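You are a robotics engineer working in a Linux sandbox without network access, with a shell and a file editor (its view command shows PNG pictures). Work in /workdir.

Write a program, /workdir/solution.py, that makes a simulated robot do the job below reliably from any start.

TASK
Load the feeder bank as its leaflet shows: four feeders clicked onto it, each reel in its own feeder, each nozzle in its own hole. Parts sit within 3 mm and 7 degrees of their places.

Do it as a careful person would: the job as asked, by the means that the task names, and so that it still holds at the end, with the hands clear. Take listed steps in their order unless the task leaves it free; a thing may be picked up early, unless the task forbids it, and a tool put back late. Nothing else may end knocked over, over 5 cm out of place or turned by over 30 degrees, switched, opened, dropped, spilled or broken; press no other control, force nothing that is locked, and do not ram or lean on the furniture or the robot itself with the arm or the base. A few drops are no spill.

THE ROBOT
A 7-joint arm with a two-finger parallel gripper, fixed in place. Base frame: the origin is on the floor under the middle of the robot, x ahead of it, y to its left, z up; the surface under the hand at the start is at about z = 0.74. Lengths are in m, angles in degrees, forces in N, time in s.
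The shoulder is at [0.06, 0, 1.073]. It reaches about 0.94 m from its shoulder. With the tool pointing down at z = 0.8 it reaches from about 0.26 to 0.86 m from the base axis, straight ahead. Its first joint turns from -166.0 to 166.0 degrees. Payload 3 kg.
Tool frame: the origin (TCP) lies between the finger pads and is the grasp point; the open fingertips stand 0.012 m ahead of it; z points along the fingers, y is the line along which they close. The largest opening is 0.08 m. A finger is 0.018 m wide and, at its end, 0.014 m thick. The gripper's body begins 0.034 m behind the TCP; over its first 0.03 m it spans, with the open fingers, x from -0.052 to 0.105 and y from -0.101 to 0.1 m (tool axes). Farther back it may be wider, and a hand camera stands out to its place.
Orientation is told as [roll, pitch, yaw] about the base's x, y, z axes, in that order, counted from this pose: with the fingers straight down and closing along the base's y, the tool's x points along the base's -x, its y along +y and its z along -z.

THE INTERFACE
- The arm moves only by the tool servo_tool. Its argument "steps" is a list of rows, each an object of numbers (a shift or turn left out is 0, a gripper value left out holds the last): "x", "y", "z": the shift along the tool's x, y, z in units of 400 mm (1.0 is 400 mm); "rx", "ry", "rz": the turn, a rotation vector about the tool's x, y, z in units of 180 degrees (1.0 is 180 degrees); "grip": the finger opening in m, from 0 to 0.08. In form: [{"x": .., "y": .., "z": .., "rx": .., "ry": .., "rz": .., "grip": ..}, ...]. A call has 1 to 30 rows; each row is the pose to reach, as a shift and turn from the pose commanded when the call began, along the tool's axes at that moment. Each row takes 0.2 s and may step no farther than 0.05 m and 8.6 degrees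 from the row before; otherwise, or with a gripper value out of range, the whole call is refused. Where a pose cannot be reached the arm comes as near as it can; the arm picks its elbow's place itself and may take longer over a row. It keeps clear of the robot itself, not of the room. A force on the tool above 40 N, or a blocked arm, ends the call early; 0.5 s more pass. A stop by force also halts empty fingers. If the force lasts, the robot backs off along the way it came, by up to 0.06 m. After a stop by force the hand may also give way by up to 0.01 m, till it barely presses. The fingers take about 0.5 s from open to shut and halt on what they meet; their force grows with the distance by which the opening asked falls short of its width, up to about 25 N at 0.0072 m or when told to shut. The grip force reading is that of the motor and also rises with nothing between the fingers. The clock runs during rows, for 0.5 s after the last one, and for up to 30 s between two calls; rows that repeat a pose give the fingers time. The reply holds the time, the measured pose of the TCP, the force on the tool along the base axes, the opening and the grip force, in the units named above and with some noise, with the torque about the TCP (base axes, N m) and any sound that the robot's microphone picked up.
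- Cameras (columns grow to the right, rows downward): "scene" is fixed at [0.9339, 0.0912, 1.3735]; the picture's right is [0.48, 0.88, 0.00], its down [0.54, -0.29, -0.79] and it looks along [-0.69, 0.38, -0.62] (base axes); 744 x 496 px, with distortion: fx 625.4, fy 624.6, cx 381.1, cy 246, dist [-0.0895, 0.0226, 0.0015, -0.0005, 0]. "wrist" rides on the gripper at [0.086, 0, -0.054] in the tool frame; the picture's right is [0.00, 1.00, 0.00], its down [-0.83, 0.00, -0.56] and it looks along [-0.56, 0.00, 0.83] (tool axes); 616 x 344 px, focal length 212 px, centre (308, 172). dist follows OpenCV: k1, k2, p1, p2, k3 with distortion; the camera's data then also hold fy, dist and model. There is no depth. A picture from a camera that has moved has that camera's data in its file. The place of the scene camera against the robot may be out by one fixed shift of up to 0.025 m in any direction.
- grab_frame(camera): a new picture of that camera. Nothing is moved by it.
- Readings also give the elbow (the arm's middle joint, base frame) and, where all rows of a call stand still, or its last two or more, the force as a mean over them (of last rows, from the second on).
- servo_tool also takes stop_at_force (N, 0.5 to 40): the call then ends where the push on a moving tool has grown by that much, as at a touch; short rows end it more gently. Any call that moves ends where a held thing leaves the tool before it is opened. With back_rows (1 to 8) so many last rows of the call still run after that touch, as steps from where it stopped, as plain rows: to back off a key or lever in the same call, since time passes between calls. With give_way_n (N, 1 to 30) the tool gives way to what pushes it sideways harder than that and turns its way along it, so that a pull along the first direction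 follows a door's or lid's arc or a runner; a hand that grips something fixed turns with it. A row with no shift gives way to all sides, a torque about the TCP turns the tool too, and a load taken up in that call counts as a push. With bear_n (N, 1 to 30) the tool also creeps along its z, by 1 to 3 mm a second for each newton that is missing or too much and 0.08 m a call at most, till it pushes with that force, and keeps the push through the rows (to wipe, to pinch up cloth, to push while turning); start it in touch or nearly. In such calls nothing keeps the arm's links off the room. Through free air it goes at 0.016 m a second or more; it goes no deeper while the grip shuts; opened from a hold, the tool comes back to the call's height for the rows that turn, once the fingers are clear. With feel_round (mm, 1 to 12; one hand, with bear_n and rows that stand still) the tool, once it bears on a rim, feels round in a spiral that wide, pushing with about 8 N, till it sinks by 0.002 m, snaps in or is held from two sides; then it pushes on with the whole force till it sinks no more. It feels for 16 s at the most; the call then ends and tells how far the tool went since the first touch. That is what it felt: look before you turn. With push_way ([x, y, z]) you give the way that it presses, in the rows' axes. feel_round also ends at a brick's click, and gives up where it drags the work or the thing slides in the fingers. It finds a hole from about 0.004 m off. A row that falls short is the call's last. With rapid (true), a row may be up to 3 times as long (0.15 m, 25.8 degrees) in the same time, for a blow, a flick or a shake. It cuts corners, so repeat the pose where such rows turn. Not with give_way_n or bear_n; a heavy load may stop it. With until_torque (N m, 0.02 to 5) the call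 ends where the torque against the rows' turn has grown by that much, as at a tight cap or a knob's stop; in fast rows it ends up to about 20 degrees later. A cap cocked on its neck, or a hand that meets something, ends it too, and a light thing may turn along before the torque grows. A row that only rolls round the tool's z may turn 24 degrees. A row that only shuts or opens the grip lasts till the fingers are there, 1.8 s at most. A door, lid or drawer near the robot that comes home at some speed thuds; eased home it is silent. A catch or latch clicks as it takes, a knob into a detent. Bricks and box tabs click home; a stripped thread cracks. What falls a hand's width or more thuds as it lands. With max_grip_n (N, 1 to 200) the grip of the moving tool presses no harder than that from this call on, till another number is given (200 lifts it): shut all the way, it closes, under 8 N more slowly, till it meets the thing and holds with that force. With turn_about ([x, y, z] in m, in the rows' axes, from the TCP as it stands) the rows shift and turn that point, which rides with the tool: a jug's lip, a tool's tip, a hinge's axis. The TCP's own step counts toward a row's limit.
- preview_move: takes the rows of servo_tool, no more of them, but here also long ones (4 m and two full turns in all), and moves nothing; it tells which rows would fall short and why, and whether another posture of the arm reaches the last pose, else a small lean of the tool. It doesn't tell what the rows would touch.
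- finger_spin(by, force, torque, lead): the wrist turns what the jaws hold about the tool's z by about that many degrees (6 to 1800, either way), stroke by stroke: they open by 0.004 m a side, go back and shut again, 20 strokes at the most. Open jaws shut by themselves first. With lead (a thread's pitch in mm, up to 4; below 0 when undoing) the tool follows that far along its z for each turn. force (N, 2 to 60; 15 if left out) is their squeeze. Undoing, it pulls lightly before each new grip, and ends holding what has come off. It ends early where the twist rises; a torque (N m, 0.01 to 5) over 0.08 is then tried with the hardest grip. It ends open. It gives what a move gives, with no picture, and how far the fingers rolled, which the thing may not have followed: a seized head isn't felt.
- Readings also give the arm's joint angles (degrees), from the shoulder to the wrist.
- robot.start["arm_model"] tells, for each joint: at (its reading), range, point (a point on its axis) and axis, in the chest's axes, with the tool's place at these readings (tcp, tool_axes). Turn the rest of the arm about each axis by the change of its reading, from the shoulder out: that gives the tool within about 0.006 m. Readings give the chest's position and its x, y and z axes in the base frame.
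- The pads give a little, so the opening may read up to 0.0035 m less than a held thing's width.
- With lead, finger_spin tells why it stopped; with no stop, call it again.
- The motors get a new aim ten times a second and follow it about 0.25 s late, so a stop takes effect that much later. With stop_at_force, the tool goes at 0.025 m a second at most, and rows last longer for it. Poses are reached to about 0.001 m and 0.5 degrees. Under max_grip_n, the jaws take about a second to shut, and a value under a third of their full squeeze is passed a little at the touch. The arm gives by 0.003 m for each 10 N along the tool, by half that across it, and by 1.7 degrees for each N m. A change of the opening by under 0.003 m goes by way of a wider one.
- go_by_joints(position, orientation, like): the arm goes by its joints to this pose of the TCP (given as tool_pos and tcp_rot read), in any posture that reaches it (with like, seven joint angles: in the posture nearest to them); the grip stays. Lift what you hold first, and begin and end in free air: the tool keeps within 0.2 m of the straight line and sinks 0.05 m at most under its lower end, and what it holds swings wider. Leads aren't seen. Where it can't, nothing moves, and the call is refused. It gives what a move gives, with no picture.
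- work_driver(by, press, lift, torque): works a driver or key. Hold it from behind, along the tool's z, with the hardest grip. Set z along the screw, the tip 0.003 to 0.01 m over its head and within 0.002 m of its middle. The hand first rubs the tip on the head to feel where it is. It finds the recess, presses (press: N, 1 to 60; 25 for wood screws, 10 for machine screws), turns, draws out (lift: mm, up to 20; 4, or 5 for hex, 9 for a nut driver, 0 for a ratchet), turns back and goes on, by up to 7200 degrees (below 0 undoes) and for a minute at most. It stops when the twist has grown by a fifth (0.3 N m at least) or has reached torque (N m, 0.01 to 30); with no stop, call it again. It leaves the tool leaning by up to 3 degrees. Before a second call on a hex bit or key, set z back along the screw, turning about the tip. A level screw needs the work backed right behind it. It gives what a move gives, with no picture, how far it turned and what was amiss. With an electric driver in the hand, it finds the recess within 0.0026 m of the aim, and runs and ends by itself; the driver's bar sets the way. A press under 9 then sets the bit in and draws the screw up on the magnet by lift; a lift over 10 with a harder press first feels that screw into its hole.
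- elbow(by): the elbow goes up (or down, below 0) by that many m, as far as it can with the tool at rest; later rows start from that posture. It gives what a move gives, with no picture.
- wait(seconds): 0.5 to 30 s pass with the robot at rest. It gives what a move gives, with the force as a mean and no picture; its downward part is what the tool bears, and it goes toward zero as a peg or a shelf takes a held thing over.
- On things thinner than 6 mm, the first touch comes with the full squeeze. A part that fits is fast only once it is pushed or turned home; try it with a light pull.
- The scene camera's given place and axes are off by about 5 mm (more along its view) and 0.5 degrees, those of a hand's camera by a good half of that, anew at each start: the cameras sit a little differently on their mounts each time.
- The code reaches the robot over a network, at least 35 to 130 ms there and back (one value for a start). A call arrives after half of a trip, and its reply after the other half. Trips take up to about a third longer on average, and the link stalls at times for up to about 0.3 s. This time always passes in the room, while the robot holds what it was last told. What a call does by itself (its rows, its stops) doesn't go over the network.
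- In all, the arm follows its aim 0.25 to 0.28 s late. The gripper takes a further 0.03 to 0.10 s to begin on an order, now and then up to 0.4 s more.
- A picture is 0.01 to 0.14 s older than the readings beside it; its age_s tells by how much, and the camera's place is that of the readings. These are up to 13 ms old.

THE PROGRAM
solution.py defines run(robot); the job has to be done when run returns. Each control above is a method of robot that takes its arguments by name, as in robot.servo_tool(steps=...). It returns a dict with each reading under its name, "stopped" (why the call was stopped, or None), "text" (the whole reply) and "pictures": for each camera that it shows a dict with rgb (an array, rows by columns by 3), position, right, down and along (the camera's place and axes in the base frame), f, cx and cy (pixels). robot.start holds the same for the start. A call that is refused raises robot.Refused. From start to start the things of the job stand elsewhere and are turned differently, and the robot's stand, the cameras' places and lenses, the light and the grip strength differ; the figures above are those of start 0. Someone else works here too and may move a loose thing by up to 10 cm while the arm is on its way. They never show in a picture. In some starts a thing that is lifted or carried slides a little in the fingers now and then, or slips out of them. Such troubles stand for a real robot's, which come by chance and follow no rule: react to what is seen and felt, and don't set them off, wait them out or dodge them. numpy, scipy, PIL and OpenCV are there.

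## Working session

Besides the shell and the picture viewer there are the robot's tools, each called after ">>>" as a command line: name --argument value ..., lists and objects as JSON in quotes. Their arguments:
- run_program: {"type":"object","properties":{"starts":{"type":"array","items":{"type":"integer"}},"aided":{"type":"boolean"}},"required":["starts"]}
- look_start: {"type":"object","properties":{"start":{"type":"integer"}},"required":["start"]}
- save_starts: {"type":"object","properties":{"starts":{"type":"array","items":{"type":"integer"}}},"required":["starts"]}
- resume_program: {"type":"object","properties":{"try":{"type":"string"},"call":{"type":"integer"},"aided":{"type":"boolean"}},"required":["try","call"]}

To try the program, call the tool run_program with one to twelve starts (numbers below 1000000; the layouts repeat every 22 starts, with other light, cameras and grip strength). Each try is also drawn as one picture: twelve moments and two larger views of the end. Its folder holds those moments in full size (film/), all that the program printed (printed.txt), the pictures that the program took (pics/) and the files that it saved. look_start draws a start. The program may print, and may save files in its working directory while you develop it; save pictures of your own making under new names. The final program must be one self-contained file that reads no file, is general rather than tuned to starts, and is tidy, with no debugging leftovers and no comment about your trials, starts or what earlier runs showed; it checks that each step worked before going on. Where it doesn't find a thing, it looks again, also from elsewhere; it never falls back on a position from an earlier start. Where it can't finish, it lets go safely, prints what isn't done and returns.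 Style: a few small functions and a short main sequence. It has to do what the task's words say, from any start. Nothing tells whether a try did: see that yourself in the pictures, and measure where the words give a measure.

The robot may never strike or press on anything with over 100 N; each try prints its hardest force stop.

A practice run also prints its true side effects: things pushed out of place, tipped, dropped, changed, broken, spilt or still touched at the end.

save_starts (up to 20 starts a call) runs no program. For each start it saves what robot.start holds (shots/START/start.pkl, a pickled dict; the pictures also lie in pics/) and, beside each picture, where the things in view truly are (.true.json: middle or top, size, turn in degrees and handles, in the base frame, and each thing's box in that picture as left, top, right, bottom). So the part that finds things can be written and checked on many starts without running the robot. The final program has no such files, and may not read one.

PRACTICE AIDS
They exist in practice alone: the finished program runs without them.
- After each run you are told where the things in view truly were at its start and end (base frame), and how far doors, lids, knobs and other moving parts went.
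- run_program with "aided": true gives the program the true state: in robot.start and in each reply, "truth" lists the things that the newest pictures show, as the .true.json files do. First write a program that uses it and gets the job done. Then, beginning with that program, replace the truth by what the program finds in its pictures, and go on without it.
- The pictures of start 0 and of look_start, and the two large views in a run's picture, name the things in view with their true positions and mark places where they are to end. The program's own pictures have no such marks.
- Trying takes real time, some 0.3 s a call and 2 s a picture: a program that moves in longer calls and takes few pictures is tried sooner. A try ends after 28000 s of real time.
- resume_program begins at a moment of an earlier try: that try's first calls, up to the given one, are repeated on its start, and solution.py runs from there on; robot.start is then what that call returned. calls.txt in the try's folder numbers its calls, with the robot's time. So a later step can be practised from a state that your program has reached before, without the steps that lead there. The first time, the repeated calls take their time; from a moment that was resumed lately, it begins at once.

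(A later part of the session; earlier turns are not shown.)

```bash
cd /workdir; cat dev/see.py dev/scene.py
```

```text
MAT = np.array([0.665, 0.935, 0.79])
HUES = {"red": (20, 12, 0.15), "orange": (57, 8, 0.2), "yellow": (78, 7, 0.25), "green": (168, 12, 0.38),
        "blue": (255, 20, 0.1)}
CHROMA = np.array([1 + 0.5j, -1 + 0.5j, -1j])


def mat_colour(rgb):
    """The colour of the green mat in this light; None if little of it shows."""
    green = np.abs(np.log(rgb + 8.0) @ CHROMA + 0.33) < 0.2
    return np.median(rgb[green], 0) if green.mean() > 0.03 else None


def channels(rgb, mat):
    """Brightness and how much each pixel looks like each colour, with the mat as the reference."""
    log = np.log(cv2.GaussianBlur(rgb.astype("f4"), (0, 0), 0.5) * (MAT / mat) + 0.065)
    light, chroma = log.mean(-1) / 0.35, log @ CHROMA
    found = {"light": light, "dark": -light, "grey": np.clip(1.15 - np.abs(chroma) / 0.27, 0, 1),
             "mat": np.clip(2 - np.abs(chroma + 0.33) / 0.06, 0, 1),
             "white": np.clip(1.6 - np.abs(chroma - 0.02 - 0.1j) / 0.06, 0, 1) * np.clip(light + 2.5, 0, 1)}
    for name, (hue, width, least) in HUES.items():
        off = np.abs(np.angle(chroma * np.exp(-1j * np.radians(hue)), deg=True))
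        found[name] = np.clip((np.abs(chroma) - least) / 0.3, 0, 1) * np.clip(2 - off / width, 0, 1)
    return {name: image.astype("f4") for name, image in found.items()}


class View:
    """A picture from the hand's camera, blank where the hand is in the way."""

    def __init__(self, picture, hand, opening, mount, mat):
        self.hand, self.pose, self.focal = hand, hand @ mount, picture["f"]
        self.centre = np.array([picture["cx"], picture["cy"]]) - 0.5
        self.images = channels(picture["rgb"], mat)
        blank = np.zeros(picture["rgb"].shape[:2], "u1")
        for part in fingers(opening):
            corners = self.project(apply(hand @ part, block(*[(-1000, 1000)] * 3)))
            cv2.fillConvexPoly(blank, cv2.convexHull(corners.astype("i4")), 1)
        blank[-24:] = 1
        for image in self.images.values():
            image[cv2.dilate(blank, np.ones((9, 9))) > 0] = np.nan

    def project(self, points):
        local = apply(inv(self.pose), points)
        return (self.focal * local[..., :2] / np.maximum(local[..., 2:], 0.005) + self.centre).astype("f4")

    def sample(self, channel, points):
        return cv2.remap(self.images[channel], self.project(points), None, cv2.INTER_LINEAR, borderValue=np.nan)

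    def flatten(self, channel, cells, size):
        """The channel on a plane, given as the matrix that takes (column, row, 1) to a point in the room."""
        lens = np.c_[np.eye(3, 2) * self.focal, [*self.centre, 1]]
        return cv2.warpPerspective(self.images[channel], lens @ inv(self.pose)[:3] @ cells, (size, size),
                                   flags=cv2.INTER_LINEAR | cv2.WARP_INVERSE_MAP, borderValue=np.nan)


def hidden(points, eye, boxes):
    """Which points lie behind one of the boxes."""
    boxes = np.array(boxes)
    back = inv(boxes)
    reach = np.maximum(1 - 1.2 * MM / np.linalg.norm(boxes[:, :3, :3], axis=1), 0.1)[:, None]
    start = points @ back[:, :3, :3].swapaxes(1, 2) + back[:, None, :3, 3]
    way = (eye - points) @ back[:, :3, :3].swapaxes(1, 2) + 1e-12
    ends = np.sort([(-reach - start) / way, (reach - start) / way], axis=0)
    return (np.maximum(ends[0].max(-1), 0) < np.minimum(ends[1].min(-1), 1)).any(0)


def outline(corners, eye, spacing):
    """Points along a convex part's outline as seen from the eye, and the way inward at each."""
    rays = corners - eye
    frame = np.linalg.svd(rays.mean(0)[None])[2]
    flat = rays @ frame[1:].T / np.abs(rays @ frame[:1].T)
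    ring = corners[cv2.convexHull(flat.astype("f4"), returnPoints=False)[:, 0]]
    sides = np.roll(ring, -1, 0) - ring
    lengths = np.linalg.norm(sides, axis=1)
    count = int(np.clip(lengths.sum() / spacing, 8, 60))
    along = np.interp((np.arange(count) + 0.5) / count * lengths.sum(), np.r_[0, lengths.cumsum()], range(len(ring) + 1))
    side = along.astype(int)
    points = ring[side] + sides[side] * (along % 1)[:, None]
    inward = np.cross(sides[side], points - eye)
    inward *= np.sign(((corners.mean(0) - points) * inward).sum(1, keepdims=True) + 1e-18)
    return points, inward / np.linalg.norm(inward, axis=1, keepdims=True)


def edges(thing, view, others, reach):
    """Rows of: a point of the outline, the way inward, how far that way the picture has the edge, its strength."""
    eye, rows, steps = view.pose[:3, 3], [], np.linspace(-1, 1, 21)
    for channel, corners in marks(thing.shape, thing.pose):
        points, inward = outline(corners, eye, 3 * MM)
        pixel = np.linalg.norm(points - eye, axis=1) / view.focal
        span = np.maximum(reach, 2.5 * pixel)
        line = points[:, None] + inward[:, None] * (span[:, None] * steps)[..., None]
        tap = (inward * np.maximum(pixel, reach / 5)[:, None])[:, None]
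        rise = view.sample(channel, line + tap) - view.sample(channel, line - tap)
        weight = np.nan_to_num(np.maximum(rise, 0) + 1e-6) * (1 - 0.6 * steps ** 2)
        near = np.abs(steps - steps[weight.argmax(1), None]) < 0.35
        peak = np.nan_to_num(np.maximum(rise, 0) + 1e-6) ** 2 * near
        offset = span * (peak @ steps) / (peak.sum(1) + 1e-20)
        strength = np.clip(np.where(near, rise, -1).max(1) / 0.7, 0, 1)
        rows.append(np.c_[points, inward, offset, strength, pixel][np.isfinite(rise[:, 7:14]).all(1)])
    rows = np.concatenate(rows)
    rows[:, 7] = np.nan_to_num(rows[:, 7])
    return rows[~hidden(rows[:, :3], eye, thing.boxes() + others)]


def nudge(step):
    return shift(*step[:3]) @ turn(*np.degrees(step[3:]))


FLAT = (20, 20, 0.3, 0.1, 0.1, 15)
FREE = (20, 20, 5, 5, 5, 15)


def fit(thing, views, others, spread=FLAT, reach=8, mount_spread=(0,) * 6, frame=np.eye(4)):
    """Moves the thing onto its edges in the views, and returns the share of its outline that they confirm.

    The spreads (mm, degrees) tell how far the thing, along the frame's axes, and the camera's mount may be off.
    """
    scale = np.r_[spread, mount_spread] * np.tile(np.repeat([MM, np.radians(1)], 3), 2)
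    middle = shift(*thing.middle() - frame[:3, 3]) @ frame
    start, mount, state = thing.pose, inv(views[0].hand) @ views[0].pose, np.zeros(12)
    for span in np.geomspace(reach, 1.5, 5) * MM:
        rows = [edges(thing, view, others, span) for view in views]
        slopes = []
        for view, seen in zip(views, rows):
            points, inward, axes = seen[:, :3], seen[:, 3:6], view.pose[:3, :3]
            slopes.append(np.c_[inward @ frame[:3, :3], np.cross(points - thing.middle(), inward) @ frame[:3, :3],
                                -inward @ axes, -np.cross(points - view.pose[:3, 3], inward) @ axes])
        offset, strength, pixel = np.concatenate(rows)[:, 6:].T
        slopes, step = np.concatenate(slopes) * scale, np.zeros(12)
        for noise in np.geomspace(np.maximum(span, pixel), np.maximum(span / 4, pixel / 2), 5):
            weight = strength ** 2 / (1 + ((offset - slopes @ step) / noise) ** 2) ** 2 / (2 * noise) ** 2
            step = np.linalg.solve(slopes.T * weight @ slopes + np.eye(12), slopes.T @ (weight * offset) - state)
        state += step
        thing.pose = middle @ nudge((state * scale)[:6]) @ inv(middle) @ start
        for view in views:
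            view.pose = view.hand @ mount @ nudge((state * scale)[6:])
    close = np.abs(offset - slopes @ step) < np.maximum(pixel, MM)
    thing.support, thing.in_view = (strength * close).sum() / (len(offset) + 15), len(offset)
    return thing.support


class Map:
    """The views laid over one another on level planes round a point of the table."""

    CELL = 3 * MM
    MARGIN = 84

    def __init__(self, views, centre, radius):
        self.views, self.planes, self.size = views, {}, int(2 * radius / self.CELL)
        self.corner = np.array([centre[0] - radius, centre[1] - radius, TABLE])
        self.reachable = np.hypot(*np.indices((self.size,) * 2) * self.CELL + self.corner[:2, None, None]) < 1.0

    def plane(self, channel, level):
        if (channel, level) not in self.planes:
            origin = self.corner + np.array([-self.MARGIN, -self.MARGIN, level]) * self.CELL
            cells = np.c_[[0, self.CELL, 0, 0], [self.CELL, 0, 0, 0], [*origin, 1]]
            layers = np.array([view.flatten(channel, cells, self.size + 2 * self.MARGIN) for view in self.views])
            self.planes[channel, level] = np.nansum(layers, 0) / np.maximum(np.isfinite(layers).sum(0, "f4"), 1)
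        return self.planes[channel, level]

    def window(self, channel, i, j, level):
        i, j = i + self.MARGIN, j + self.MARGIN
        return self.plane(channel, level)[i:i + self.size, j:j + self.size]

    def guesses(self, shape, rest, count, others):
        """The likeliest poses, clear of the other boxes, of a shape that rests in a given way."""
        names, pairs = [], []
        for eye in np.array([(0, 0, 4), (2, 1, 3), (-1, 2, 3), (-2, -1, 3), (1, -2, 3)]) * 0.1:
            for channel, corners in marks(shape, rest):
                points, inward = outline(corners, eye, 20 * MM)
                depth = np.minimum(((corners.mean(0) - points) * inward).sum(1, keepdims=True), 3.5 * MM)
                seen = ~hidden(points, eye, [rest @ part for part in shape.boxes]) & (points[:, 2] < 0.12)
                pairs += list(np.stack([points + depth * inward, points - 3.5 * MM * inward], 1)[seen])
                names += [channel] * seen.sum()
        pairs, found = np.array(pairs), []
        chosen = np.linspace(0, len(names) - 1, 100).astype(int)
        for yaw in np.linspace(0, 360, int(np.abs(pairs[..., :2]).max() / MM) // 4 * 4, endpoint=False):
            cells = np.round(apply(turn(z=yaw), pairs) / self.CELL).astype(int).tolist()
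            score = sum(np.minimum(self.window(names[k], *cells[k][0]) - self.window(names[k], *cells[k][1]), 0.7)
                        for k in chosen)
            peaks = np.argwhere((score == cv2.dilate(score, np.ones((7, 7)))) & self.reachable)
            for i, j in peaks[np.argsort(-score[tuple(peaks.T)])[:3 * count]]:
                found.append((score[i, j], shift(*self.corner + [i * self.CELL, j * self.CELL, 0]) @ turn(z=yaw) @ rest))
        kept = []
        for _, pose in sorted(found, key=lambda entry: -entry[0]):
            if len(kept) < count and not any(alike(pose, other, 0.015, 25) for other in kept):
                if gaps([pose @ shape.boxes[0]], others + [TABLE_TOP])[0] > -8:
                    kept.append(pose)
        return kept


def alike(pose, other, distance, angle):
    move = inv(pose) @ other
    return np.linalg.norm(move[:3, 3]) < distance and np.trace(move) - 2 > 2 * np.cos(np.radians(angle))


STOCK = {"bank": 1, "leaflet": 1, "feeder stand": 1, "reel stand": 1, **Counter(name for name, _ in PLACES)}
SURE = {"bank": 0.45, "leaflet": 0.35, "stand": 0.44, "feeder": 0.38, "reel": 0.42, "nozzle": 0.42}
SLOTS = {"feeder": ("feeder stand", shift()), "reel": ("reel stand", shift(y=0.031, z=0.03))}
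RING = [(0.52, -25, 0), (0.52, 0, 0), (0.52, 25, 0), (0.74, 18, 180), (0.74, 0, 180), (0.74, -18, 180)]
MOUNT = (5, 5, 8, 0.5, 0.5, 0.5)
UNSEEN = shift(z=TABLE) @ box((-1500, 1500), (-1500, 1500), (0, 280))


def overhead(radius, bearing, yaw=0):
    return turn(z=bearing) @ shift(radius, 0, TABLE + 0.33) @ turn(z=yaw) @ DOWN


def sure(thing):
    """The share of its outline that has to show for a thing to count as found."""
    return 0.52 if on_its_side(thing.shape, thing.pose) else SURE[thing.kind]


class Scene:
    """The things on the table, as the hand's camera has shown them."""

    def __init__(self, arm):
        self.arm, self.things, self.views = arm, [], []
        self.bank = self.map = self.mat = None
        self.calibrated = False
        picture = arm.robot.start["pictures"]["wrist"]
        camera = shift(*picture["position"])
        camera[:3, :3] = np.transpose([picture[axis] for axis in ("right", "down", "along")])
        self.mount = inv(arm.pose) @ camera

    def named(self, name):
        return [thing for thing in self.things if thing.name == name]

    def bulk(self, *but):
        return [part for thing in self.things if thing not in but for part in thing.boxes()]

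    def cores(self):
        return [thing.boxes()[0] for thing in self.things] + [TABLE_TOP]

    def snap(self):
        picture = self.arm.robot.grab_frame(camera="wrist")["pictures"]["wrist"]
        if self.mat is None:
            self.mat = mat_colour(picture["rgb"])
        return View(picture, self.arm.pose, self.arm.opening, self.mount, MAT * 150 if self.mat is None else self.mat)

    def look_from(self, poses, obstacles):
        """Views from those of the poses that the hand can get to."""
        for pose in poses:
            if self.arm.chain.solve(pose) is not None and gaps([pose @ part for part in HAND], obstacles).min() > 30:
                self.arm.travel(pose, obstacles)
                yield self.snap()

    def sweep(self):
        """Looks along the table, outward from the hand's bearing, until the bank shows."""
        bearing, shape = heading(self.arm.pose[:3, 3]), SHAPES["bank"]
        poses = [overhead(radius, bearing + offset) for radius in (0.58, 0.74) for offset in (0, -35, 35, -70, 70)]
        for view in self.look_from(poses, [UNSEEN]):
            for guess in Map([view], self.arm.pose[:2, 3], 0.33).guesses(shape, shape.rests[0], 3, [TABLE_TOP]):
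                bank = Thing("bank", guess)
                if fit(bank, [view], [], (20, 20, 10, 0.5, 0.5, 15)) > sure(bank):
                    return Thing("bank", level(bank.pose, shape.rests[0]))
        raise Trouble("the bank is not to be seen")

    def calibrate(self):
        """Works out how the camera sits on the hand: from the bank seen from afar, then from close by."""
        fit(self.bank, self.views, [], FLAT, 10, MOUNT)
        self.find("leaflet", [])
        poses = [shift(*self.bank.pose[:3, 3]) @ turn(z=heading(self.bank.middle()) + yaw) @ turn(y=pitch) @ DOWN
                 @ shift(z=-0.18) for yaw, pitch in ((180, 0), (90, 30), (-90, 30), (0, 30))]
        obstacles = self.bulk() + [shift(z=-0.13 if self.things else 0) @ UNSEEN]
        self.views += itertools.islice(self.look_from(poses, obstacles), 3)
        for reach in (6, 3):
            self.calibrated = fit(self.bank, self.views, [], FLAT, reach, MOUNT) > 0.6
        if not self.calibrated:
            self.bank, self.things = None, []
            raise Trouble("the views of the bank do not agree")
        self.mount = inv(self.views[0].hand) @ self.views[0].pose
        self.map = Map(self.views, self.bank.pose[:2, 3], 0.46)

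    def slots(self, name):
        """The poses in which the bank and the stands would hold a part."""
        poses = [self.bank.pose @ place for part, place in PLACES if part == name]
        stand, place = SLOTS.get(name.split()[-1], (None, None))
        return poses + [holder.pose @ turn(z=yaw) @ shift(x * MM) @ place
                        for holder in self.named(stand) for yaw in (0, 180) for x in (-51, -17, 17, 51)]

    def accept(self, name, poses, spread, stale, doubt=1.0):
        """Takes in the best of these poses that the views bear out."""
        candidates = [Thing(name, pose) for pose in poses if name in self.missing()]
        for thing in candidates:
            fit(thing, self.views, self.bulk() + stale, spread)
        for thing in sorted(candidates, key=lambda thing: -thing.support / sure(thing)):
            shown = thing.support > doubt * sure(thing) and thing.in_view > 20 * len(thing.shape.marks)
            if shown and gaps(thing.boxes()[:1], self.cores())[0] > -4 and name in self.missing():
                self.things.append(thing)

    def find(self, name, before):
        """Looks for the things of one name: in the slots, where they were, then on the table and on the bank."""
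        shape, part = SHAPES[name], name in dict(PLACES)
        spread, former = FREE if part else FLAT, [thing.pose for thing in before if thing.name == name]
        stale = [bulk for thing in before if thing.name != name and not self.named(thing.name) for bulk in thing.boxes()]
        self.accept(name, self.slots(name), FLAT, stale, 0.8)
        self.accept(name, former, spread, stale, 1.25)
        for height in (0, 0.022) if part else (0,):
            if name in self.missing():
                guesses = [self.map.guesses(shape, shift(z=height) @ rest, 2 if name == "leaflet" else 6, self.cores())
                           for rest in shape.rests]
                self.accept(name, sum(guesses, former), spread, stale)

    def missing(self):
        return [name for name, count in STOCK.items() if len(self.named(name)) < count]

    def survey(self):
        """Finds all things afresh, and looks again from elsewhere while any is missing."""
        self.arm.grip(0.08)
        self.bank = self.bank or self.sweep()
        before, self.things, self.views = self.things or [self.bank], [], []
        for twist in (0, 70, -70):
            poses = [overhead(radius, heading(self.bank.middle()) + offset, yaw + twist) for radius, offset, yaw in RING]
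            self.views += self.look_from(poses, [UNSEEN])
            self.map = Map(self.views, self.bank.pose[:2, 3], 0.46)
            if not self.calibrated:
                self.calibrate()
            for name in self.missing():
                self.find(name, before)
                self.bank = (self.named("bank") or [self.bank])[0]
            if not self.missing():
                return

    def confirm(self, thing, view, slack=0.005):
        """Fits a thing anew in a close view, which has to show it about where it was thought to be."""
        seen = Thing(thing.name, thing.pose)
        fit(seen, [view], self.bulk(thing), (3, 3, 0.3, 0.1, 0.1, 3), 5)
        if seen.in_view < 12:
            return thing.pose
        if seen.support < 0.65 * sure(thing) or np.linalg.norm(seen.middle() - thing.middle()) > slack:
            raise Trouble(f"the {thing.name} is not where it should be")
        return seen.pose

    def free_spots(self, thing):
        """The roomiest points on the mat within easy reach, each with a cost."""
        mat = (self.map.window("mat", 0, 0, 0) > 0.5).astype("u1")
        room = cv2.distanceTransform(mat, cv2.DIST_L2, 5) * Map.CELL / MM
        cells = np.argwhere(room[::10, ::10] > 25) * 10
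        points = self.map.corner + np.c_[cells, 0 * cells[:, 0]] * Map.CELL
        apart = gaps([shift(*point) @ box((-1, 1), (-1, 1), (0, 150)) for point in points], self.bulk(thing), 200)
        costs = 60 / np.clip(np.minimum(apart, room[tuple(cells.T)]), 1, 120) + 60 / np.clip(apart, 1, 200)
        costs += 30 * (np.hypot(*points.T[:2]) - 0.58) ** 2
        spots = []
        for k in np.argsort(costs):
            if all(np.linalg.norm(points[k] - other) > 0.05 for _, other in spots):
                spots.append((costs[k], points[k]))
        return spots[:8]
```

```bash
cd /workdir; cat dev/plan.py dev/job.py
```

```text
@dataclasses.dataclass
class Grasp:
    """The tool's pose in a thing's frame, the thing's width there, and how unwelcome this hold is."""

    pose: np.ndarray
    width: float
    cost: float


Move = namedtuple("Move", "cost thing grasp goal")
BACK = 0.06
HOVER = 0.05
FLIPS = (90, -90)


def across(y, z, lean, flip):
    """The tool's pose where it grips across a thing's x axis, at y and z (mm)."""
    return shift(0, y * MM, z * MM) @ turn(x=lean) @ turn(z=flip) @ DOWN


def dip(lean):
    """How far (mm) a leaning fingertip reaches below the TCP."""
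    return 13 * np.cos(np.radians(lean)) + 9 * np.sin(np.radians(abs(lean)))


def usable(name, grasps):
    return [grasp for grasp in grasps
            if gaps([grasp.pose @ part for part in HAND + fingers(grasp.width + 3 * MM)], SHAPES[name].boxes).min() > 0.3]


FALLEN, PROPPED = (Grasp(across(0, 14, -tilt, 90) @ shift(-0.002, 0, -0.008), 0.0155, 0) for tilt in (98, 35))
GRASPS = {
    "feeder": usable("feeder", [
        Grasp(across(y, z, lean, flip), 0.018, abs(y + 5) / 30 + abs(lean) / 30 + abs(z - 41) / 15 + (flip < 0) / 3)
        for y, z, lean, flip in itertools.product((-45, -25, -5, 15), (45, 41), (-30, -15, 0, 15, 30, 45), FLIPS)] + [
        Grasp(shift(z=0.0225) @ turn(y=90 * side) @ across(y, dip(lean) + lift - 9, lean, flip), 0.045,
              abs(y + 36) / 30 + abs(lean - 25) / 60 + lift / 4)
        for side, y, lean, lift, flip
        in itertools.product(SIDES, (-67, -36, -15, 10, 35, 62), (-15, 5, 18, 30), (1.5, 6, 10), FLIPS)]),
    "reel": [Grasp(turn(x=lean) @ across(0, 41, 0, flip), 0.011, abs(lean) / 30)
             for lean in range(-45, 46, 15) for flip in FLIPS],
    "nozzle": [Grasp(turn(z=spin) @ across(-lean / 7, 21 + dip(lean), lean, flip), 0.008, lean / 25)
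               for spin in range(0, 360, 15) for lean, flip in [(0, 90), *itertools.product((20, 40), FLIPS)]]
    + [Grasp(turn(z=spin) @ across(0, 14, -98 + lean, flip) @ shift(z=-0.0095), 0.0155, 2 + abs(lean) / 20)
       for spin, lean, flip in itertools.product((0, -9, 9), (0, -20, 20), FLIPS)]
    + [Grasp(across(0, 16, -tilt, flip) @ shift(z=-0.009), 0.032, 4) for tilt in (94, 102) for flip in (0, 180)],
}
PRESSES = [Grasp(across(y, top + 5 + dip(lean), lean, flip), 0, top / 40 + abs(lean) / 20)
           for y, top in ((-5, 42), (21.5, 112)) for lean in (0, -15, 15, -30, 30) for flip in FLIPS]


def play(hand, width, others):
    """The room (m) that each open finger can leave to the thing while it keeps about as much to the others."""
    room = 0
    for spare, share in ((0.25, 1), (3.2, 1.8), (7, 4), (13, 7)):
        if gaps([hand @ part for part in fingers(width + 2 * spare * MM)], others).min() < 0:
            break
        room = share * MM
    return room


def effort(chain, pose, grasp, others):
    """How awkward it is to hold a thing at this pose; endless where the hand does not fit or cannot reach."""
    hand, solid = pose @ grasp.pose, others + [TABLE_TOP]
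    if gaps([hand @ part for part in fingers(grasp.width)], [TABLE_TOP]).min() < 0.3:
        return np.inf
    body = gaps([hand @ shift(z=-back) @ part for back in (0, BACK) for part in HAND], solid).min()
    room = body > 3 and play(hand, grasp.width, others)
    joints = chain.solve(hand) if room else None
    backed = chain.solve(shift(z=0.02) @ hand @ shift(z=-BACK), joints) if joints is not None else None
    if backed is None:
        return np.inf
    wrist = gaps([chain.forearm(joints)] + [hand @ part for part in HAND[-2:]], solid, 60).min()
    if wrist < 12:
        return np.inf
    return MM / room + 10 / min(body, 30) + 30 / min(wrist, 60) - 0.97 + max(chain.strain(joints), chain.strain(backed))


def plan(scene, thing, goals, limit=12, grasps=None):
    """The cheapest move of a thing to one of the goals, which are (cost, pose); None if none is under the limit."""
    chain, others, best = scene.arm.chain, scene.bulk(thing), None
    goals = sorted(goals, key=lambda goal: goal[0])
    for grasp in sorted(grasps or GRASPS[thing.kind], key=lambda grasp: grasp.cost):
        if not goals or grasp.cost + goals[0][0] > limit:
            break
        eye = (thing.pose @ grasp.pose @ shift(z=-BACK) @ scene.mount)[:3, 3]
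        pick_cost = grasp.cost + effort(chain, thing.pose, grasp, others) + hidden(thing.middle()[None], eye, others)[0]
        for goal_cost, goal in goals:
            if pick_cost + goal_cost < limit:
                cost = pick_cost + goal_cost + effort(chain, goal, grasp, others)
                if cost < limit:
                    best, limit = Move(cost, thing, grasp, goal), cost - 0.15
    return best


def seats(scene, thing, place):
    """The poses in which a part fills its place; a reel is to keep its face and its turn where it can."""
    goal = scene.bank.pose @ place
    if thing.kind == "nozzle":
        return [(0, goal @ turn(z=spin)) for spin in range(0, 360, 15)]
    if thing.kind == "reel":
        facing = goal @ turn(z=180 * (thing.pose[:3, 0] @ goal[:3, 0] < 0))
        return [(flip / 60 + abs(roll) / 5, facing @ turn(z=flip) @ turn(x=roll))
                for flip in (0, 180) for roll in (0, -15, 15, -30, 30)]
    return [(0, goal)]


def stopovers(scene, thing, rest, onward):
    """Poses on free mat in which a part can wait, costed by how well it can be taken on to the onward goals."""
    chain, others = scene.arm.chain, scene.bulk(thing)
    grasps = [grasp for grasp in GRASPS[thing.kind]
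              if gaps([shift(z=TABLE) @ rest @ grasp.pose @ part for part in HAND], [TABLE_TOP]).min() > 10]
    costs = [(grasp.cost + effort(chain, goal, grasp, others), grasp) for grasp in grasps for _, goal in onward[:1]]
    best = [entry for entry in sorted(costs, key=lambda entry: entry[0]) if entry[0] < np.inf][:3]
    goals = []
    for (spot_cost, spot), yaw in itertools.product(scene.free_spots(thing), range(0, 360, 30)):
        pose = shift(*spot) @ turn(z=yaw) @ rest
        if gaps(thing.boxes(pose), others).min() > 20:
            goals.append((spot_cost + min((effort(chain, pose, grasp, others) + cost - best[0][0] for cost, grasp in best),
                                          default=0), pose))
    return goals


def ledges(scene):
    """Poses beside the reel stand in which a lying nozzle's stem overhangs the stand's edge."""
    return [(0, stand.pose @ turn(z=yaw) @ shift(x, half + 0.0105, -0.016) @ SHAPES["green nozzle"].rests[1])
            for stand in scene.named("reel stand") for yaw, half in ((0, 0.093), (90, 0.068), (180, 0.093), (270, 0.068))
            for x in (0, -0.05, 0.05)]


def detour(scene, thing, place):
    """A move that leaves the part upright on free mat, or failing that lying there as it lies now."""
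    rests = thing.shape.rests
    for rest in (rests[0], max(rests, key=lambda rest: rest[2, :3] @ thing.pose[2, :3])):
        move = plan(scene, thing, stopovers(scene, thing, rest, seats(scene, thing, place)))
        if move:
            return move
    return None


def enter(arm, hand, way):
    """Creeps along a way in to a pose, and tries a little to either side where it meets something."""
    for side in (0, 1, -1, 2, -2):
        aim = hand @ shift(y=side * MM)
        arm.jump(shift(*-way) @ aim)
        if arm.creep(aim):
            return
        arm.creep(shift(*-way) @ aim, 0.04)
    raise Trouble("the way in is blocked")


def pick(scene, thing, grasp):
    arm = scene.arm
    opening = grasp.width + 2 * play(thing.pose @ grasp.pose, grasp.width, scene.bulk(thing))
    arm.grip(opening)
    arm.travel(thing.pose @ grasp.pose @ shift(z=-BACK), scene.bulk())
    thing.pose = scene.confirm(thing, scene.snap())
    hand = thing.pose @ grasp.pose
    enter(arm, hand, hand[:3, 2] * 0.03)
    arm.grip(0)
    if not 0.85 * grasp.width < arm.opening < grasp.width + 3 * MM:
        arm.grip(opening)
        raise Trouble(f"the fingers have not closed on the {thing.name}")
    arm.held, arm.grasp, arm.origin = thing, grasp, thing.pose
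    arm.slide([0, 0, 0.03])


def regard(scene, view):
    """Corrects the grasp if the view shows that the held thing has shifted in the fingers."""
    arm, seen = scene.arm, Thing(scene.arm.held.name, scene.arm.held.pose)
    if seen.kind != "reel":
        fit(seen, [view], [], (6, 0.5, 6, 0.3, 8, 0.3), 10, frame=arm.pose)
        if seen.support > 0.55 and not alike(seen.pose, arm.held.pose, 0.0025, 2):
            arm.grasp = dataclasses.replace(arm.grasp, pose=inv(seen.pose) @ arm.pose)


def bring(scene, goal):
    """Carries the held thing over a goal, checks the grasp, and gives the view from there."""
    arm = scene.arm
    arm.travel(shift(z=HOVER) @ goal @ arm.grasp.pose, scene.bulk(arm.held))
    view = scene.snap()
    regard(scene, view)
    arm.jump(shift(z=HOVER) @ goal @ arm.grasp.pose)
    return view


def lower(arm, goal):
    """Lowers the held thing until it rests at the goal."""
    enter(arm, shift(z=0.012) @ goal @ arm.grasp.pose, np.array([0, 0, 0.012 - HOVER]))
    arm.bear(3, 0.022)


def insert(arm, goal):
    """Brings the held thing's pins or tip home in their holes, and feels for the holes where it misses them."""
    hand, clicks = goal @ arm.grasp.pose, arm.clicks
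    force, slack = (8, 0.0035) if arm.held.kind == "feeder" else (3, 0.0065)

    def home():
        return arm.clicks > clicks or (arm.pose - hand)[2, 3] < slack

    for offset in (0, 4, -4):
        aim = shift(*np.cross(hand[:3, 1], [0, 0, offset * MM])) @ hand
        arm.creep(shift(z=0.02) @ aim, 0.015)
        if arm.creep(shift(z=0.004) @ aim, 0.004):
            arm.bear(force, 0.014)
        if not home():
            arm.feel()
            arm.bear(force, 0.014)
        if home():
            return
        arm.slide([0, 0, 0.012])
    raise Trouble(f"the {arm.held.name} does not go in")


def release(scene, load):
    """Opens the fingers while they still push down a little, and backs off."""
    arm, thing = scene.arm, scene.arm.held
    arm.ease(load)
    arm.grip(0, 5)
    arm.held = None
    arm.grip(arm.grasp.width + 2 * max(play(arm.pose, arm.grasp.width, scene.bulk(thing)), 1.6 * MM))
    arm.creep(arm.pose @ shift(z=-0.024), 0.008)
    arm.creep(arm.pose @ shift(z=0.024 - BACK), 0.04)


def put_down(scene, goal):
    thing = scene.arm.held
    bring(scene, goal)
    lower(scene.arm, goal)
    release(scene, 1)
    thing.pose = shift(*(thing.pose - goal)[:2, 3]) @ goal
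    thing.pose = scene.confirm(thing, scene.snap())


def set_aside(scene, move):
    pick(scene, move.thing, move.grasp)
    put_down(scene, move.goal)


def prop_up(scene, move):
    """Lets an edge turn a fallen nozzle in the lightly shut fingers, far enough for the hand to stand it up."""
    arm, thing = scene.arm, move.thing
    pick(scene, thing, move.grasp)
    bring(scene, move.goal)
    arm.creep(shift(z=0.02) @ move.goal @ arm.grasp.pose, 0.015)
    arm.grip(0, 4)
    arm.creep(move.goal @ arm.grasp.pose, 0.004)
    arm.grip(0)
    arm.grasp = PROPPED
    arm.creep(shift(z=0.04) @ arm.pose @ shift(-0.01), 0.02)
    move = plan(scene, thing, stopovers(scene, thing, np.eye(4), []), grasps=[PROPPED])
    if not move:
        raise Trouble(f"there is no room to stand the {thing.name} up")
    put_down(scene, move.goal)


def mount(scene, move):
    arm, thing = scene.arm, move.thing
    pick(scene, thing, move.grasp)
    scene.confirm(scene.bank, bring(scene, move.goal), 0.003)
    (lower if thing.kind == "reel" else insert)(arm, move.goal)
    release(scene, 5 if thing.kind == "feeder" else 1)
    thing.pose = move.goal
    scene.confirm(thing, scene.snap(), 0.004)


def attempt(action, scene, move):
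    """Carries out a move; a grasp that leads to trouble is less likely to be chosen again."""
    move.grasp.cost += 0.6
    action(scene, move)
    move.grasp.cost -= 0.6


def seated(scene):
    """The parts that sit in their places, by the number of the place."""
    return {index: thing for index, (name, place) in enumerate(PLACES) for thing in scene.named(name)
            if np.linalg.norm((scene.bank.pose @ place - thing.pose)[:3, 3]) < 0.005}


def advance(scene, parts, place):
    """Mounts one of the parts, or else stands one up or moves it to free ground; tells whether any could be moved."""
    direct = [move for thing in parts if (move := plan(scene, thing, seats(scene, thing, place)))]
    if direct:
        attempt(mount, scene, min(direct, key=lambda move: move.cost))
        return True
    for thing in parts:
        if thing.kind == "nozzle" and thing.pose[2, 2] < 0.5 and (move := plan(scene, thing, ledges(scene), grasps=[FALLEN])):
            attempt(prop_up, scene, move)
            return True
        if move := detour(scene, thing, place):
            attempt(set_aside, scene, move)
            return True
    return False


def fill(scene, index):
    """Fills one place, with a fallen part rather than a standing one."""
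    name, place = PLACES[index]
    for _ in range(4):
        loose = [thing for thing in scene.named(name) if thing not in seated(scene).values()]
        if not (advance(scene, [thing for thing in loose if thing.pose[2, 2] < 0.9], place)
                or advance(scene, [thing for thing in loose if thing.pose[2, 2] >= 0.9], place)):
            break
        if index in seated(scene):
            return
    raise Trouble(f"no {name} can be taken to its place")


def secure(scene):
    """Once all feeders are on the bank, presses on one after the other until all have been heard to click in."""
    arm, feeders = scene.arm, [thing for thing in seated(scene).values() if thing.kind == "feeder"]
    for force, feeder in itertools.product((6, 12), feeders):
        if arm.clicks < len(feeders) == STOCK["feeder"] and (move := plan(scene, feeder, [(0, feeder.pose)], grasps=PRESSES)):
            hand = feeder.pose @ move.grasp.pose
            arm.grip(0)
            arm.travel(hand @ shift(z=-0.03), scene.bulk())
            arm.creep(hand, 0.01)
            arm.bear(force, 0.015)
            arm.creep(hand @ shift(z=-0.04), 0.02)
    if arm.clicks < len(feeders) == STOCK["feeder"]:
        print("A feeder was pressed home but not heard to click.")
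        arm.clicks = len(feeders)


def free_nozzles(scene):
    """Moves aside any nozzle that the loaded bank would make hard to get at."""
    later = copy.copy(scene)
    later.things = [thing for thing in scene.things if thing.kind not in ("feeder", "reel")]
    later.things += [Thing(name, scene.bank.pose @ place) for name, place in PLACES if "nozzle" not in name]
    for name, place in PLACES:
        for thing in scene.named(name) if "nozzle" in name else []:
            now = thing not in seated(scene).values() and plan(scene, thing, [(0, thing.pose)])
            if now and not plan(later, thing, [(0, thing.pose)], now.cost + 3) and (move := detour(scene, thing, place)):
                attempt(set_aside, scene, move)


def let_go(scene):
    """Puts back what is in the hand and backs away."""
    arm = scene.arm
    with contextlib.suppress(Trouble, arm.robot.Refused):
        if arm.held:
            arm.slide([0, 0, 0.02])
            bring(scene, arm.origin)
            lower(arm, arm.origin)
    with contextlib.suppress(Trouble, arm.robot.Refused):
        if arm.held:
            arm.slide([0, 0, -0.06], 0.002, stop_at_force=3)
            release(scene, 1)
    arm.held = None
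    with contextlib.suppress(Trouble, arm.robot.Refused):
        arm.slide([0, 0, 0.05])
        arm.travel(overhead(0.55, heading(arm.pose[:3, 3])), scene.bulk() or [UNSEEN])


def run(robot):
    scene, troubles = Scene(Arm(robot)), Counter()
    while troubles.total() < 12 and max(troubles.values(), default=0) < 3:
        try:
            scene.survey()
            secure(scene)
            if len(seated(scene)) == len(PLACES):
                break
            free_nozzles(scene)
            for index in range(len(PLACES)):
                if index not in seated(scene):
                    fill(scene, index)
                    secure(scene)
            troubles["a part does not stay in place"] += 1
        except (Trouble, robot.Refused) as trouble:
            print(f"Looking again: {trouble}.")
            troubles[str(trouble), len(seated(scene))] += 1
            let_go(scene)
    undone = [name for index, (name, _) in enumerate(PLACES) if index not in seated(scene)]
    print("Not in place: " + ", ".join(undone) + "." if undone else "The bank is loaded.")
```

```bash
cd /workdir; sh build.sh; wc solution.py; awk 'length>130' solution.py | wc -l; cat dev/trace.py; cat lg.sh bres.sh bexp.sh dev/explib.py dev/exp11.py
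```

```text
 1066  6436 51107 solution.py
0


# ---- development tracing (not part of the final program)
import pickle, time, traceback, functools
_log = open("log.txt", "w"); _st = {"t": 0, "n": 0, "truth": [], "snaps": []}
def _L(*a): print(f"{_st['n']:4d} {_st['t']:6.1f}", *a, file=_log, flush=True)
def _v(x, d=1): return "[" + " ".join(f"{v:.{d}f}" for v in np.ravel(x)) + "]"
def _p(P): return _v(P[:3, 3] * 1000) + f" yaw{heading(P[:3, 1]) - 90:.1f} up{_v(P[2, :3], 2)}"
def _true(thing):
    key = {"feeder": "tape feeder", "reel": "mini reel", "nozzle": "placer nozzle", "bank": "feeder bank"}.get(thing.kind, thing.name)
    c = apply(thing.pose, {"feeder": [0, 0, .019], "nozzle": [0, 0, .016], "bank": [0, 0, -.011]}.get(thing.kind, [0, 0, 0]))
    ts = [t for t in _st["truth"] if t["name"] == key]
    if not ts: return ""
    t = min(ts, key=lambda t: np.linalg.norm(t["centre"] - c))
    return f"TRUE{_v((t['centre'] - c) @ thing.pose[:3, :3] * 1000)} yaw{t['yaw']} tilt{t['tilt']}"
class _Spy:
    def __init__(s, r): s.r, s.start, s.Refused = r, r.start, r.Refused
    def __getattr__(s, name):
        def call(**k):
            if name == "go_by_joints" and "drop" in _st and np.hypot(*(k["position"] - _st["arm"].pose[:3, 3])[:2]) > 0.04:
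                arm, share = _st["arm"], _st.pop("drop"); joints = arm.joints + share * (np.array(k["like"]) - arm.joints); P = arm.chain.forward(joints)[0]
                s.r.go_by_joints(position=P[:3, 3].tolist(), orientation=Rotation.from_matrix((P @ DOWN)[:3, :3]).as_euler("xyz", degrees=True).tolist(), like=joints.tolist())
                way = (np.array(k["position"]) - P[:3, 3]) @ P[:3, :3]; way *= min(1, 0.08 / np.linalg.norm(way)) / 0.4
                g = s.r.servo_tool(steps=[dict(zip("xyz", (way * j / 4).tolist()), grip=min(0.08, arm.opening + 0.012)) for j in range(1, 5)])
                _L("INJECTED DROP", arm.held.name, _v(np.array(g["tool_pos"]) * 1000, 0), re.findall("heard.*", g["text"]))
                s.r.wait(seconds=0.5); _st["n"] += 5
                s.r.servo_tool(steps=[{"grip": 0}]); return s.r.wait(seconds=0.5)
            _st["n"] += 1
            try: g = getattr(s.r, name)(**k)
            except s.Refused as e: _L("REFUSED", name, str(e)[:200]); raise
            _st["t"] = g.get("t", _st["t"])
            if name == "grab_frame":
                _st["truth"] = g.get("truth", []); _st["pic"] = g["pictures"]["wrist"]; return g
            heard = re.findall("heard.*", g["text"]); F = np.linalg.norm(g["force"])
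            off = np.abs(np.subtract(k["like"], g["joint angles"])).max() if "like" in k else 0
            if heard or g["stopped"] or F > 4.5 or "bear_n" in k or off > 12:
                _L("   .", name[:5], _v(np.array(g["tool_pos"]) * 1000), "F", _v(g["force"]), "w", g["gripper_width"], heard, re.sub("stopped in row (.*): the force on the tool changed by as much.*", r"touch\1", g["stopped"] or "")[:80], f"posture off {off:.0f}" if off > 12 else "")
            return g
        return call
def _wrap(owner, name, before=None, after=None):
    f = owner[name] if isinstance(owner, dict) else getattr(owner, name)
    def g(*a, **k):
        if before: before(*a, **k)
        try: r = f(*a, **k)
        except Trouble as e:
            if not hasattr(e, "told"): e.told = 1; _L("TROUBLE", name, e, [x.name for x in traceback.extract_tb(e.__traceback__) if x.name != "g"])
            raise
        if after: after(r, *a, **k)
        return r
    owner.__setitem__(name, g) if isinstance(owner, dict) else setattr(owner, name, g)
def _move(tag):
    def f(scene, m):
        g = m.grasp.pose; H = m.thing.pose @ g; G = m.goal @ g
        _L(tag, m.thing.name, f"cost {m.cost:.1f} w{m.grasp.width * 1000:.0f} g{_v(g[:3, 3] * 1000, 0)} lean {np.degrees(np.arccos(min(1, -H[2, 2]))):.0f}/{np.degrees(np.arccos(min(1, -G[2, 2]))):.0f} to", _v(m.goal[:3, 3] * 1000, 0), f"cpu{time.process_time():.0f}")
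    return f
_fit0 = fit
def fit(thing, views, *a, **k):
    P = thing.pose; r = _fit0(thing, views, *a, **k)
    if len(views) == 1:
        E = inv(P) @ thing.pose; _L("   fit", thing.name, "hand" if "frame" in k else "", f"{r:.2f}/{thing.in_view}", _v(E[:3, 3] * 1000), _v(rotvec(E)), _true(thing))
    return r
def _snapped(view, scene):
    _st["snaps"].append(dict(n=_st["n"], pic={k: v for k, v in _st["pic"].items() if k != "rgb"}, jpg=cv2.imencode(".png", _st["pic"]["rgb"])[1], hand=scene.arm.pose, opening=scene.arm.opening,
        things=[(t.name, t.pose) for t in scene.things], truth=_st["truth"], mat=scene.mat, mount=scene.mount))
def _surveyed(r, scene):
    _L("SURVEY", len(scene.views), "views; missing", scene.missing(), f"cpu{time.process_time():.0f}", *[f"{t.name[:3]}{t.kind[0]}:{t.support:.2f}" for t in scene.things])
    pickle.dump(dict(things=[(t.name, t.pose) for t in scene.things], mat=scene.map.window("mat", 0, 0, 0).copy(), corner=scene.map.corner,
        start={**scene.arm.robot.start, "pictures": {"wrist": {k: v for k, v in scene.arm.robot.start["pictures"]["wrist"].items() if k != "rgb"}}}), open(f"world{_st['n']:04d}.pkl", "wb"))
_wrap(globals(), "mount", _move("MOUNT")); _wrap(globals(), "set_aside", _move("ASIDE")); _wrap(globals(), "prop_up", _move("PROP")); _wrap(globals(), "fill"); _wrap(globals(), "free_nozzles")
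_wrap(globals(), "secure", lambda s: s.arm.clicks != 4 and len(seated(s)) >= 4 and _L("SECURE clicks", s.arm.clicks, "done", len(seated(s))))
_wrap(globals(), "let_go", lambda s: _L("LET GO", s.arm.held and s.arm.held.name))
_wrap(Scene, "snap", None, _snapped); _wrap(Scene, "survey", None, _surveyed)
_wrap(Scene, "calibrate", None, lambda r, s: _L("mount", _v(s.mount[:3, 3] * 1000), _v(rotvec(s.mount), 2), "bank", _p(s.bank.pose), f"{s.bank.support:.2f}"))
_run = run
_picks = Counter(); _rng = np.random.default_rng(0)
def _picked(r, scene, thing, grasp):
    _picks[thing.kind] += 1; _st["arm"] = scene.arm
    if (thing.kind, _picks[thing.kind]) in _st["drops"]: _st["drop"] = _st["drops"][thing.kind, _picks[thing.kind]]
_wrap(globals(), "pick", None, _picked); _wrap(globals(), "release", lambda *a: _st.pop("drop", 0))
def _resumed(scene, arm):
    scene.things = [Thing(n, np.array(P)) for n, P in STATE["things"]]; scene.bank = scene.named("bank")[0]
    scene.mount, scene.mat, scene.calibrated = np.array(STATE["mount"]), np.array(STATE["mat"]), True
    arm.clicks = sum(t.kind == "feeder" for t in seated(scene).values())
def run(robot):
    global _rng
    spy = _Spy(robot); _rng = np.random.default_rng(int(sum(robot.start["pictures"]["wrist"]["rgb"][::50, ::50].sum((0, 1)))) if robot.start.get("pictures") else 0)
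    _st["drops"] = drops(_rng) if "drops" in globals() else {}
    if "STATE" in globals():
        spy.start = {**STATE["start"], **robot.start, "pictures": STATE["start"]["pictures"]}; _wrap(Scene, "__init__", None, lambda r, s, a: _resumed(s, a))
    try: (experiment if "experiment" in globals() else _run)(spy)
    finally: _L("END", f"cpu{time.process_time():.0f}"); pickle.dump(_st["snaps"], open("snaps.pkl", "wb"))
# compact log: sh lg.sh RUN [pattern to drop]
sed -e 's/stopped in row \([0-9]*\): the force on the tool changed by as much as was asked.*/touch\1/' -e 's/ cpu[0-9]*$//' -e 's/  */ /g' runs/$1/log.txt | grep -v "${2:-XXXX}" | cut -c1-170
# resume build: sh bres.sh RUN SNAP [experiment file]
cd /workdir; python3 mkstate.py $1 $2 > dev/state.py && sh build.sh "state.py trace.py $3"
cd /workdir; python3 mkstate.py $1 $2 > dev/state.py; cd dev; cat geo.py boxes.py kin.py arm.py shapes.py see.py scene.py plan.py job.py state.py explib.py $3 > ../solution.py; python3 -m py_compile ../solution.py

import pickle
_log=open('log.txt','w')
def V(x,d=1): return "["+" ".join(f"{v:.{d}f}" for v in np.ravel(x))+"]"
class Spy:
    def __init__(s,r): s.r,s.Refused=r,r.Refused; s.start={**STATE['start'],**r.start,'pictures':STATE['start']['pictures']}; s.n=0; s.ref=np.eye(4); s.heard=[]; s.last=r.start
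    def __getattr__(s,name):
        def call(**k):
            g=getattr(s.r,name)(**k); s.n+=1
            if name!='grab_frame': s.last=g; s.heard+=re.findall('heard: (.*)',g['text'])
            else: s.truth=g.get('truth',[]); s.pic=g['pictures']['wrist']
            return g
        return call
def setup(robot):
    spy=Spy(robot); arm=Arm(spy); sc=Scene(arm)
    sc.things=[Thing(n,np.array(P)) for n,P in STATE['things']]; sc.bank=sc.named('bank')[0]; sc.mount=np.array(STATE['mount']); sc.mat=np.array(STATE['mat']); sc.calibrated=True; spy.rot=np.eye(4)
    def L(tag):
        g=spy.last; R=spy.ref[:3,:3]; E=inv(spy.ref)@arm.pose
        print(f"{spy.n:3d} {tag:10s} t{g['t']:.1f} p{V(E[:3,3]*1000)} r{V(rotvec(E@inv(spy.rot)))} F{V(arm.force@R)} M{V(np.array(g['wrist_torque'])@R,2)} w{g['gripper_width']*1000:.1f}",spy.heard or '',(g['stopped'] or '')[:60],file=_log,flush=True); spy.heard=[]
    def T(name,P):
        spy.grab_frame(camera='wrist'); ts=[t for t in spy.truth if t['name']==name]
        if ts: t=min(ts,key=lambda t:np.linalg.norm(t['centre']-P[:3,3])); print('      truth',t['centre'],t['yaw'],t['tilt'],t['foot_top_z'],file=_log,flush=True)
    return spy,arm,sc,L,T
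def run(robot):
    spy,arm,sc,L,T=setup(robot)
    t = sc.named('white reel')[0]
    m = plan(sc, t, [(0, shift(0.17, 0.56, 0.791))])
    pick(sc, t, m.grasp); bring(sc, m.goal)
    G=shift(.15,.57,.745)@turn(y=25)@shift(z=.05)@m.grasp.pose; G=G if G[:3,1]@arm.pose[:3,1]>0 else G@turn(z=180); arm.jump(shift(z=.03)@G); arm.jump(G); arm.held = None; arm.grip(0.08); arm.slide([0, 0, 0.12])
    def where(tag=''):
        spy.grab_frame(camera='wrist'); x=min([x for x in spy.truth if x['name']=='mini reel'],key=lambda x:x['centre'][0]); s=[x['centre'] for x in spy.truth if x['name']=='feeder stand']
        print('    truth',tag,x['centre'],x['tilt'],s,file=_log,flush=True); return np.array(x['centre'])
    S=sc.named('feeder stand')[0].pose; wall=max((S@turn(z=a)@shift(.085,0,-.013) for a in (90,-90)),key=lambda w:w[1,0]); spy.ref=wall
    def hand(x,z): return wall@shift(x+.009,0,z+.0125)@DOWN
    def top(c,z): H=hand(0,z); H[:2,3]=c[:2]; return H
    arm.travel(overhead(.5,70),sc.bulk(t)); c=where(); arm.grip(0)
    for k in range(2): arm.travel(top(c,.03),sc.bulk(t)); c=where()
    goal=apply(wall,[.056,0,0]); z=.013; arm.creep(top(c,z))
    for p in np.linspace(c,goal,15):
        arm.jump(top(p,z))
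        while arm.force[2]<1.5: z-=.0007; arm.jump(top(p,z))
        z+=(arm.force[2]-3)*.0002
    c=where(); arm.slide([0,0,.02])
    for trial,(h,w) in enumerate([(.005,.03),(.0015,.03),(.0015,.01)]):
        S=[x for x in spy.truth if x['name']=='feeder stand'][0]; S=shift(*S['centre'][:2],.753)@turn(z=S['yaw']); wall=max((S@turn(z=a)@shift(.085,0,-.013) for a in (90,-90)),key=lambda w:w[1,0])
        u=apply(inv(wall),c); wall=wall@shift(y=u[1]); spy.ref=wall; R0=.05+np.sqrt(.05**2-(w/2)**2)
        arm.grip(w); arm.travel(hand(u[0]+.056,.03),sc.bulk(t)); assert arm.creep(hand(u[0]+.056,h)); L('down')
        arm.creep(hand(R0-.002,h),.003)
        for d in [3,6,9,12,14,16,18,20,22,24,27,30,34,38,42,46,50,55,60,65,70,75,80,85,90]:
            s,c=np.sin(np.radians(d)),np.cos(np.radians(d)); R=R0-np.interp(d,(35,55),(0,.0015)); foot=np.interp(d,(0,55),(.003,.013))
            arm.jump(hand(R*c+(.011-h)*s-foot,R*s+h*c)); spy.grab_frame(camera='wrist'); x=min([x for x in spy.truth if x['name']=='mini reel'],key=lambda x:x['centre'][0])
            print(d,V(arm.force@wall[:3,:3]),x['centre'],'exp',round(745.5+50*s-5.5*(1-c),1),file=_log)
            if d>10 and x['centre'][2]<.747: break
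        arm.slide([0,0,.03],.002); L('up'); c=where()
        if c[2]>.78: break
```

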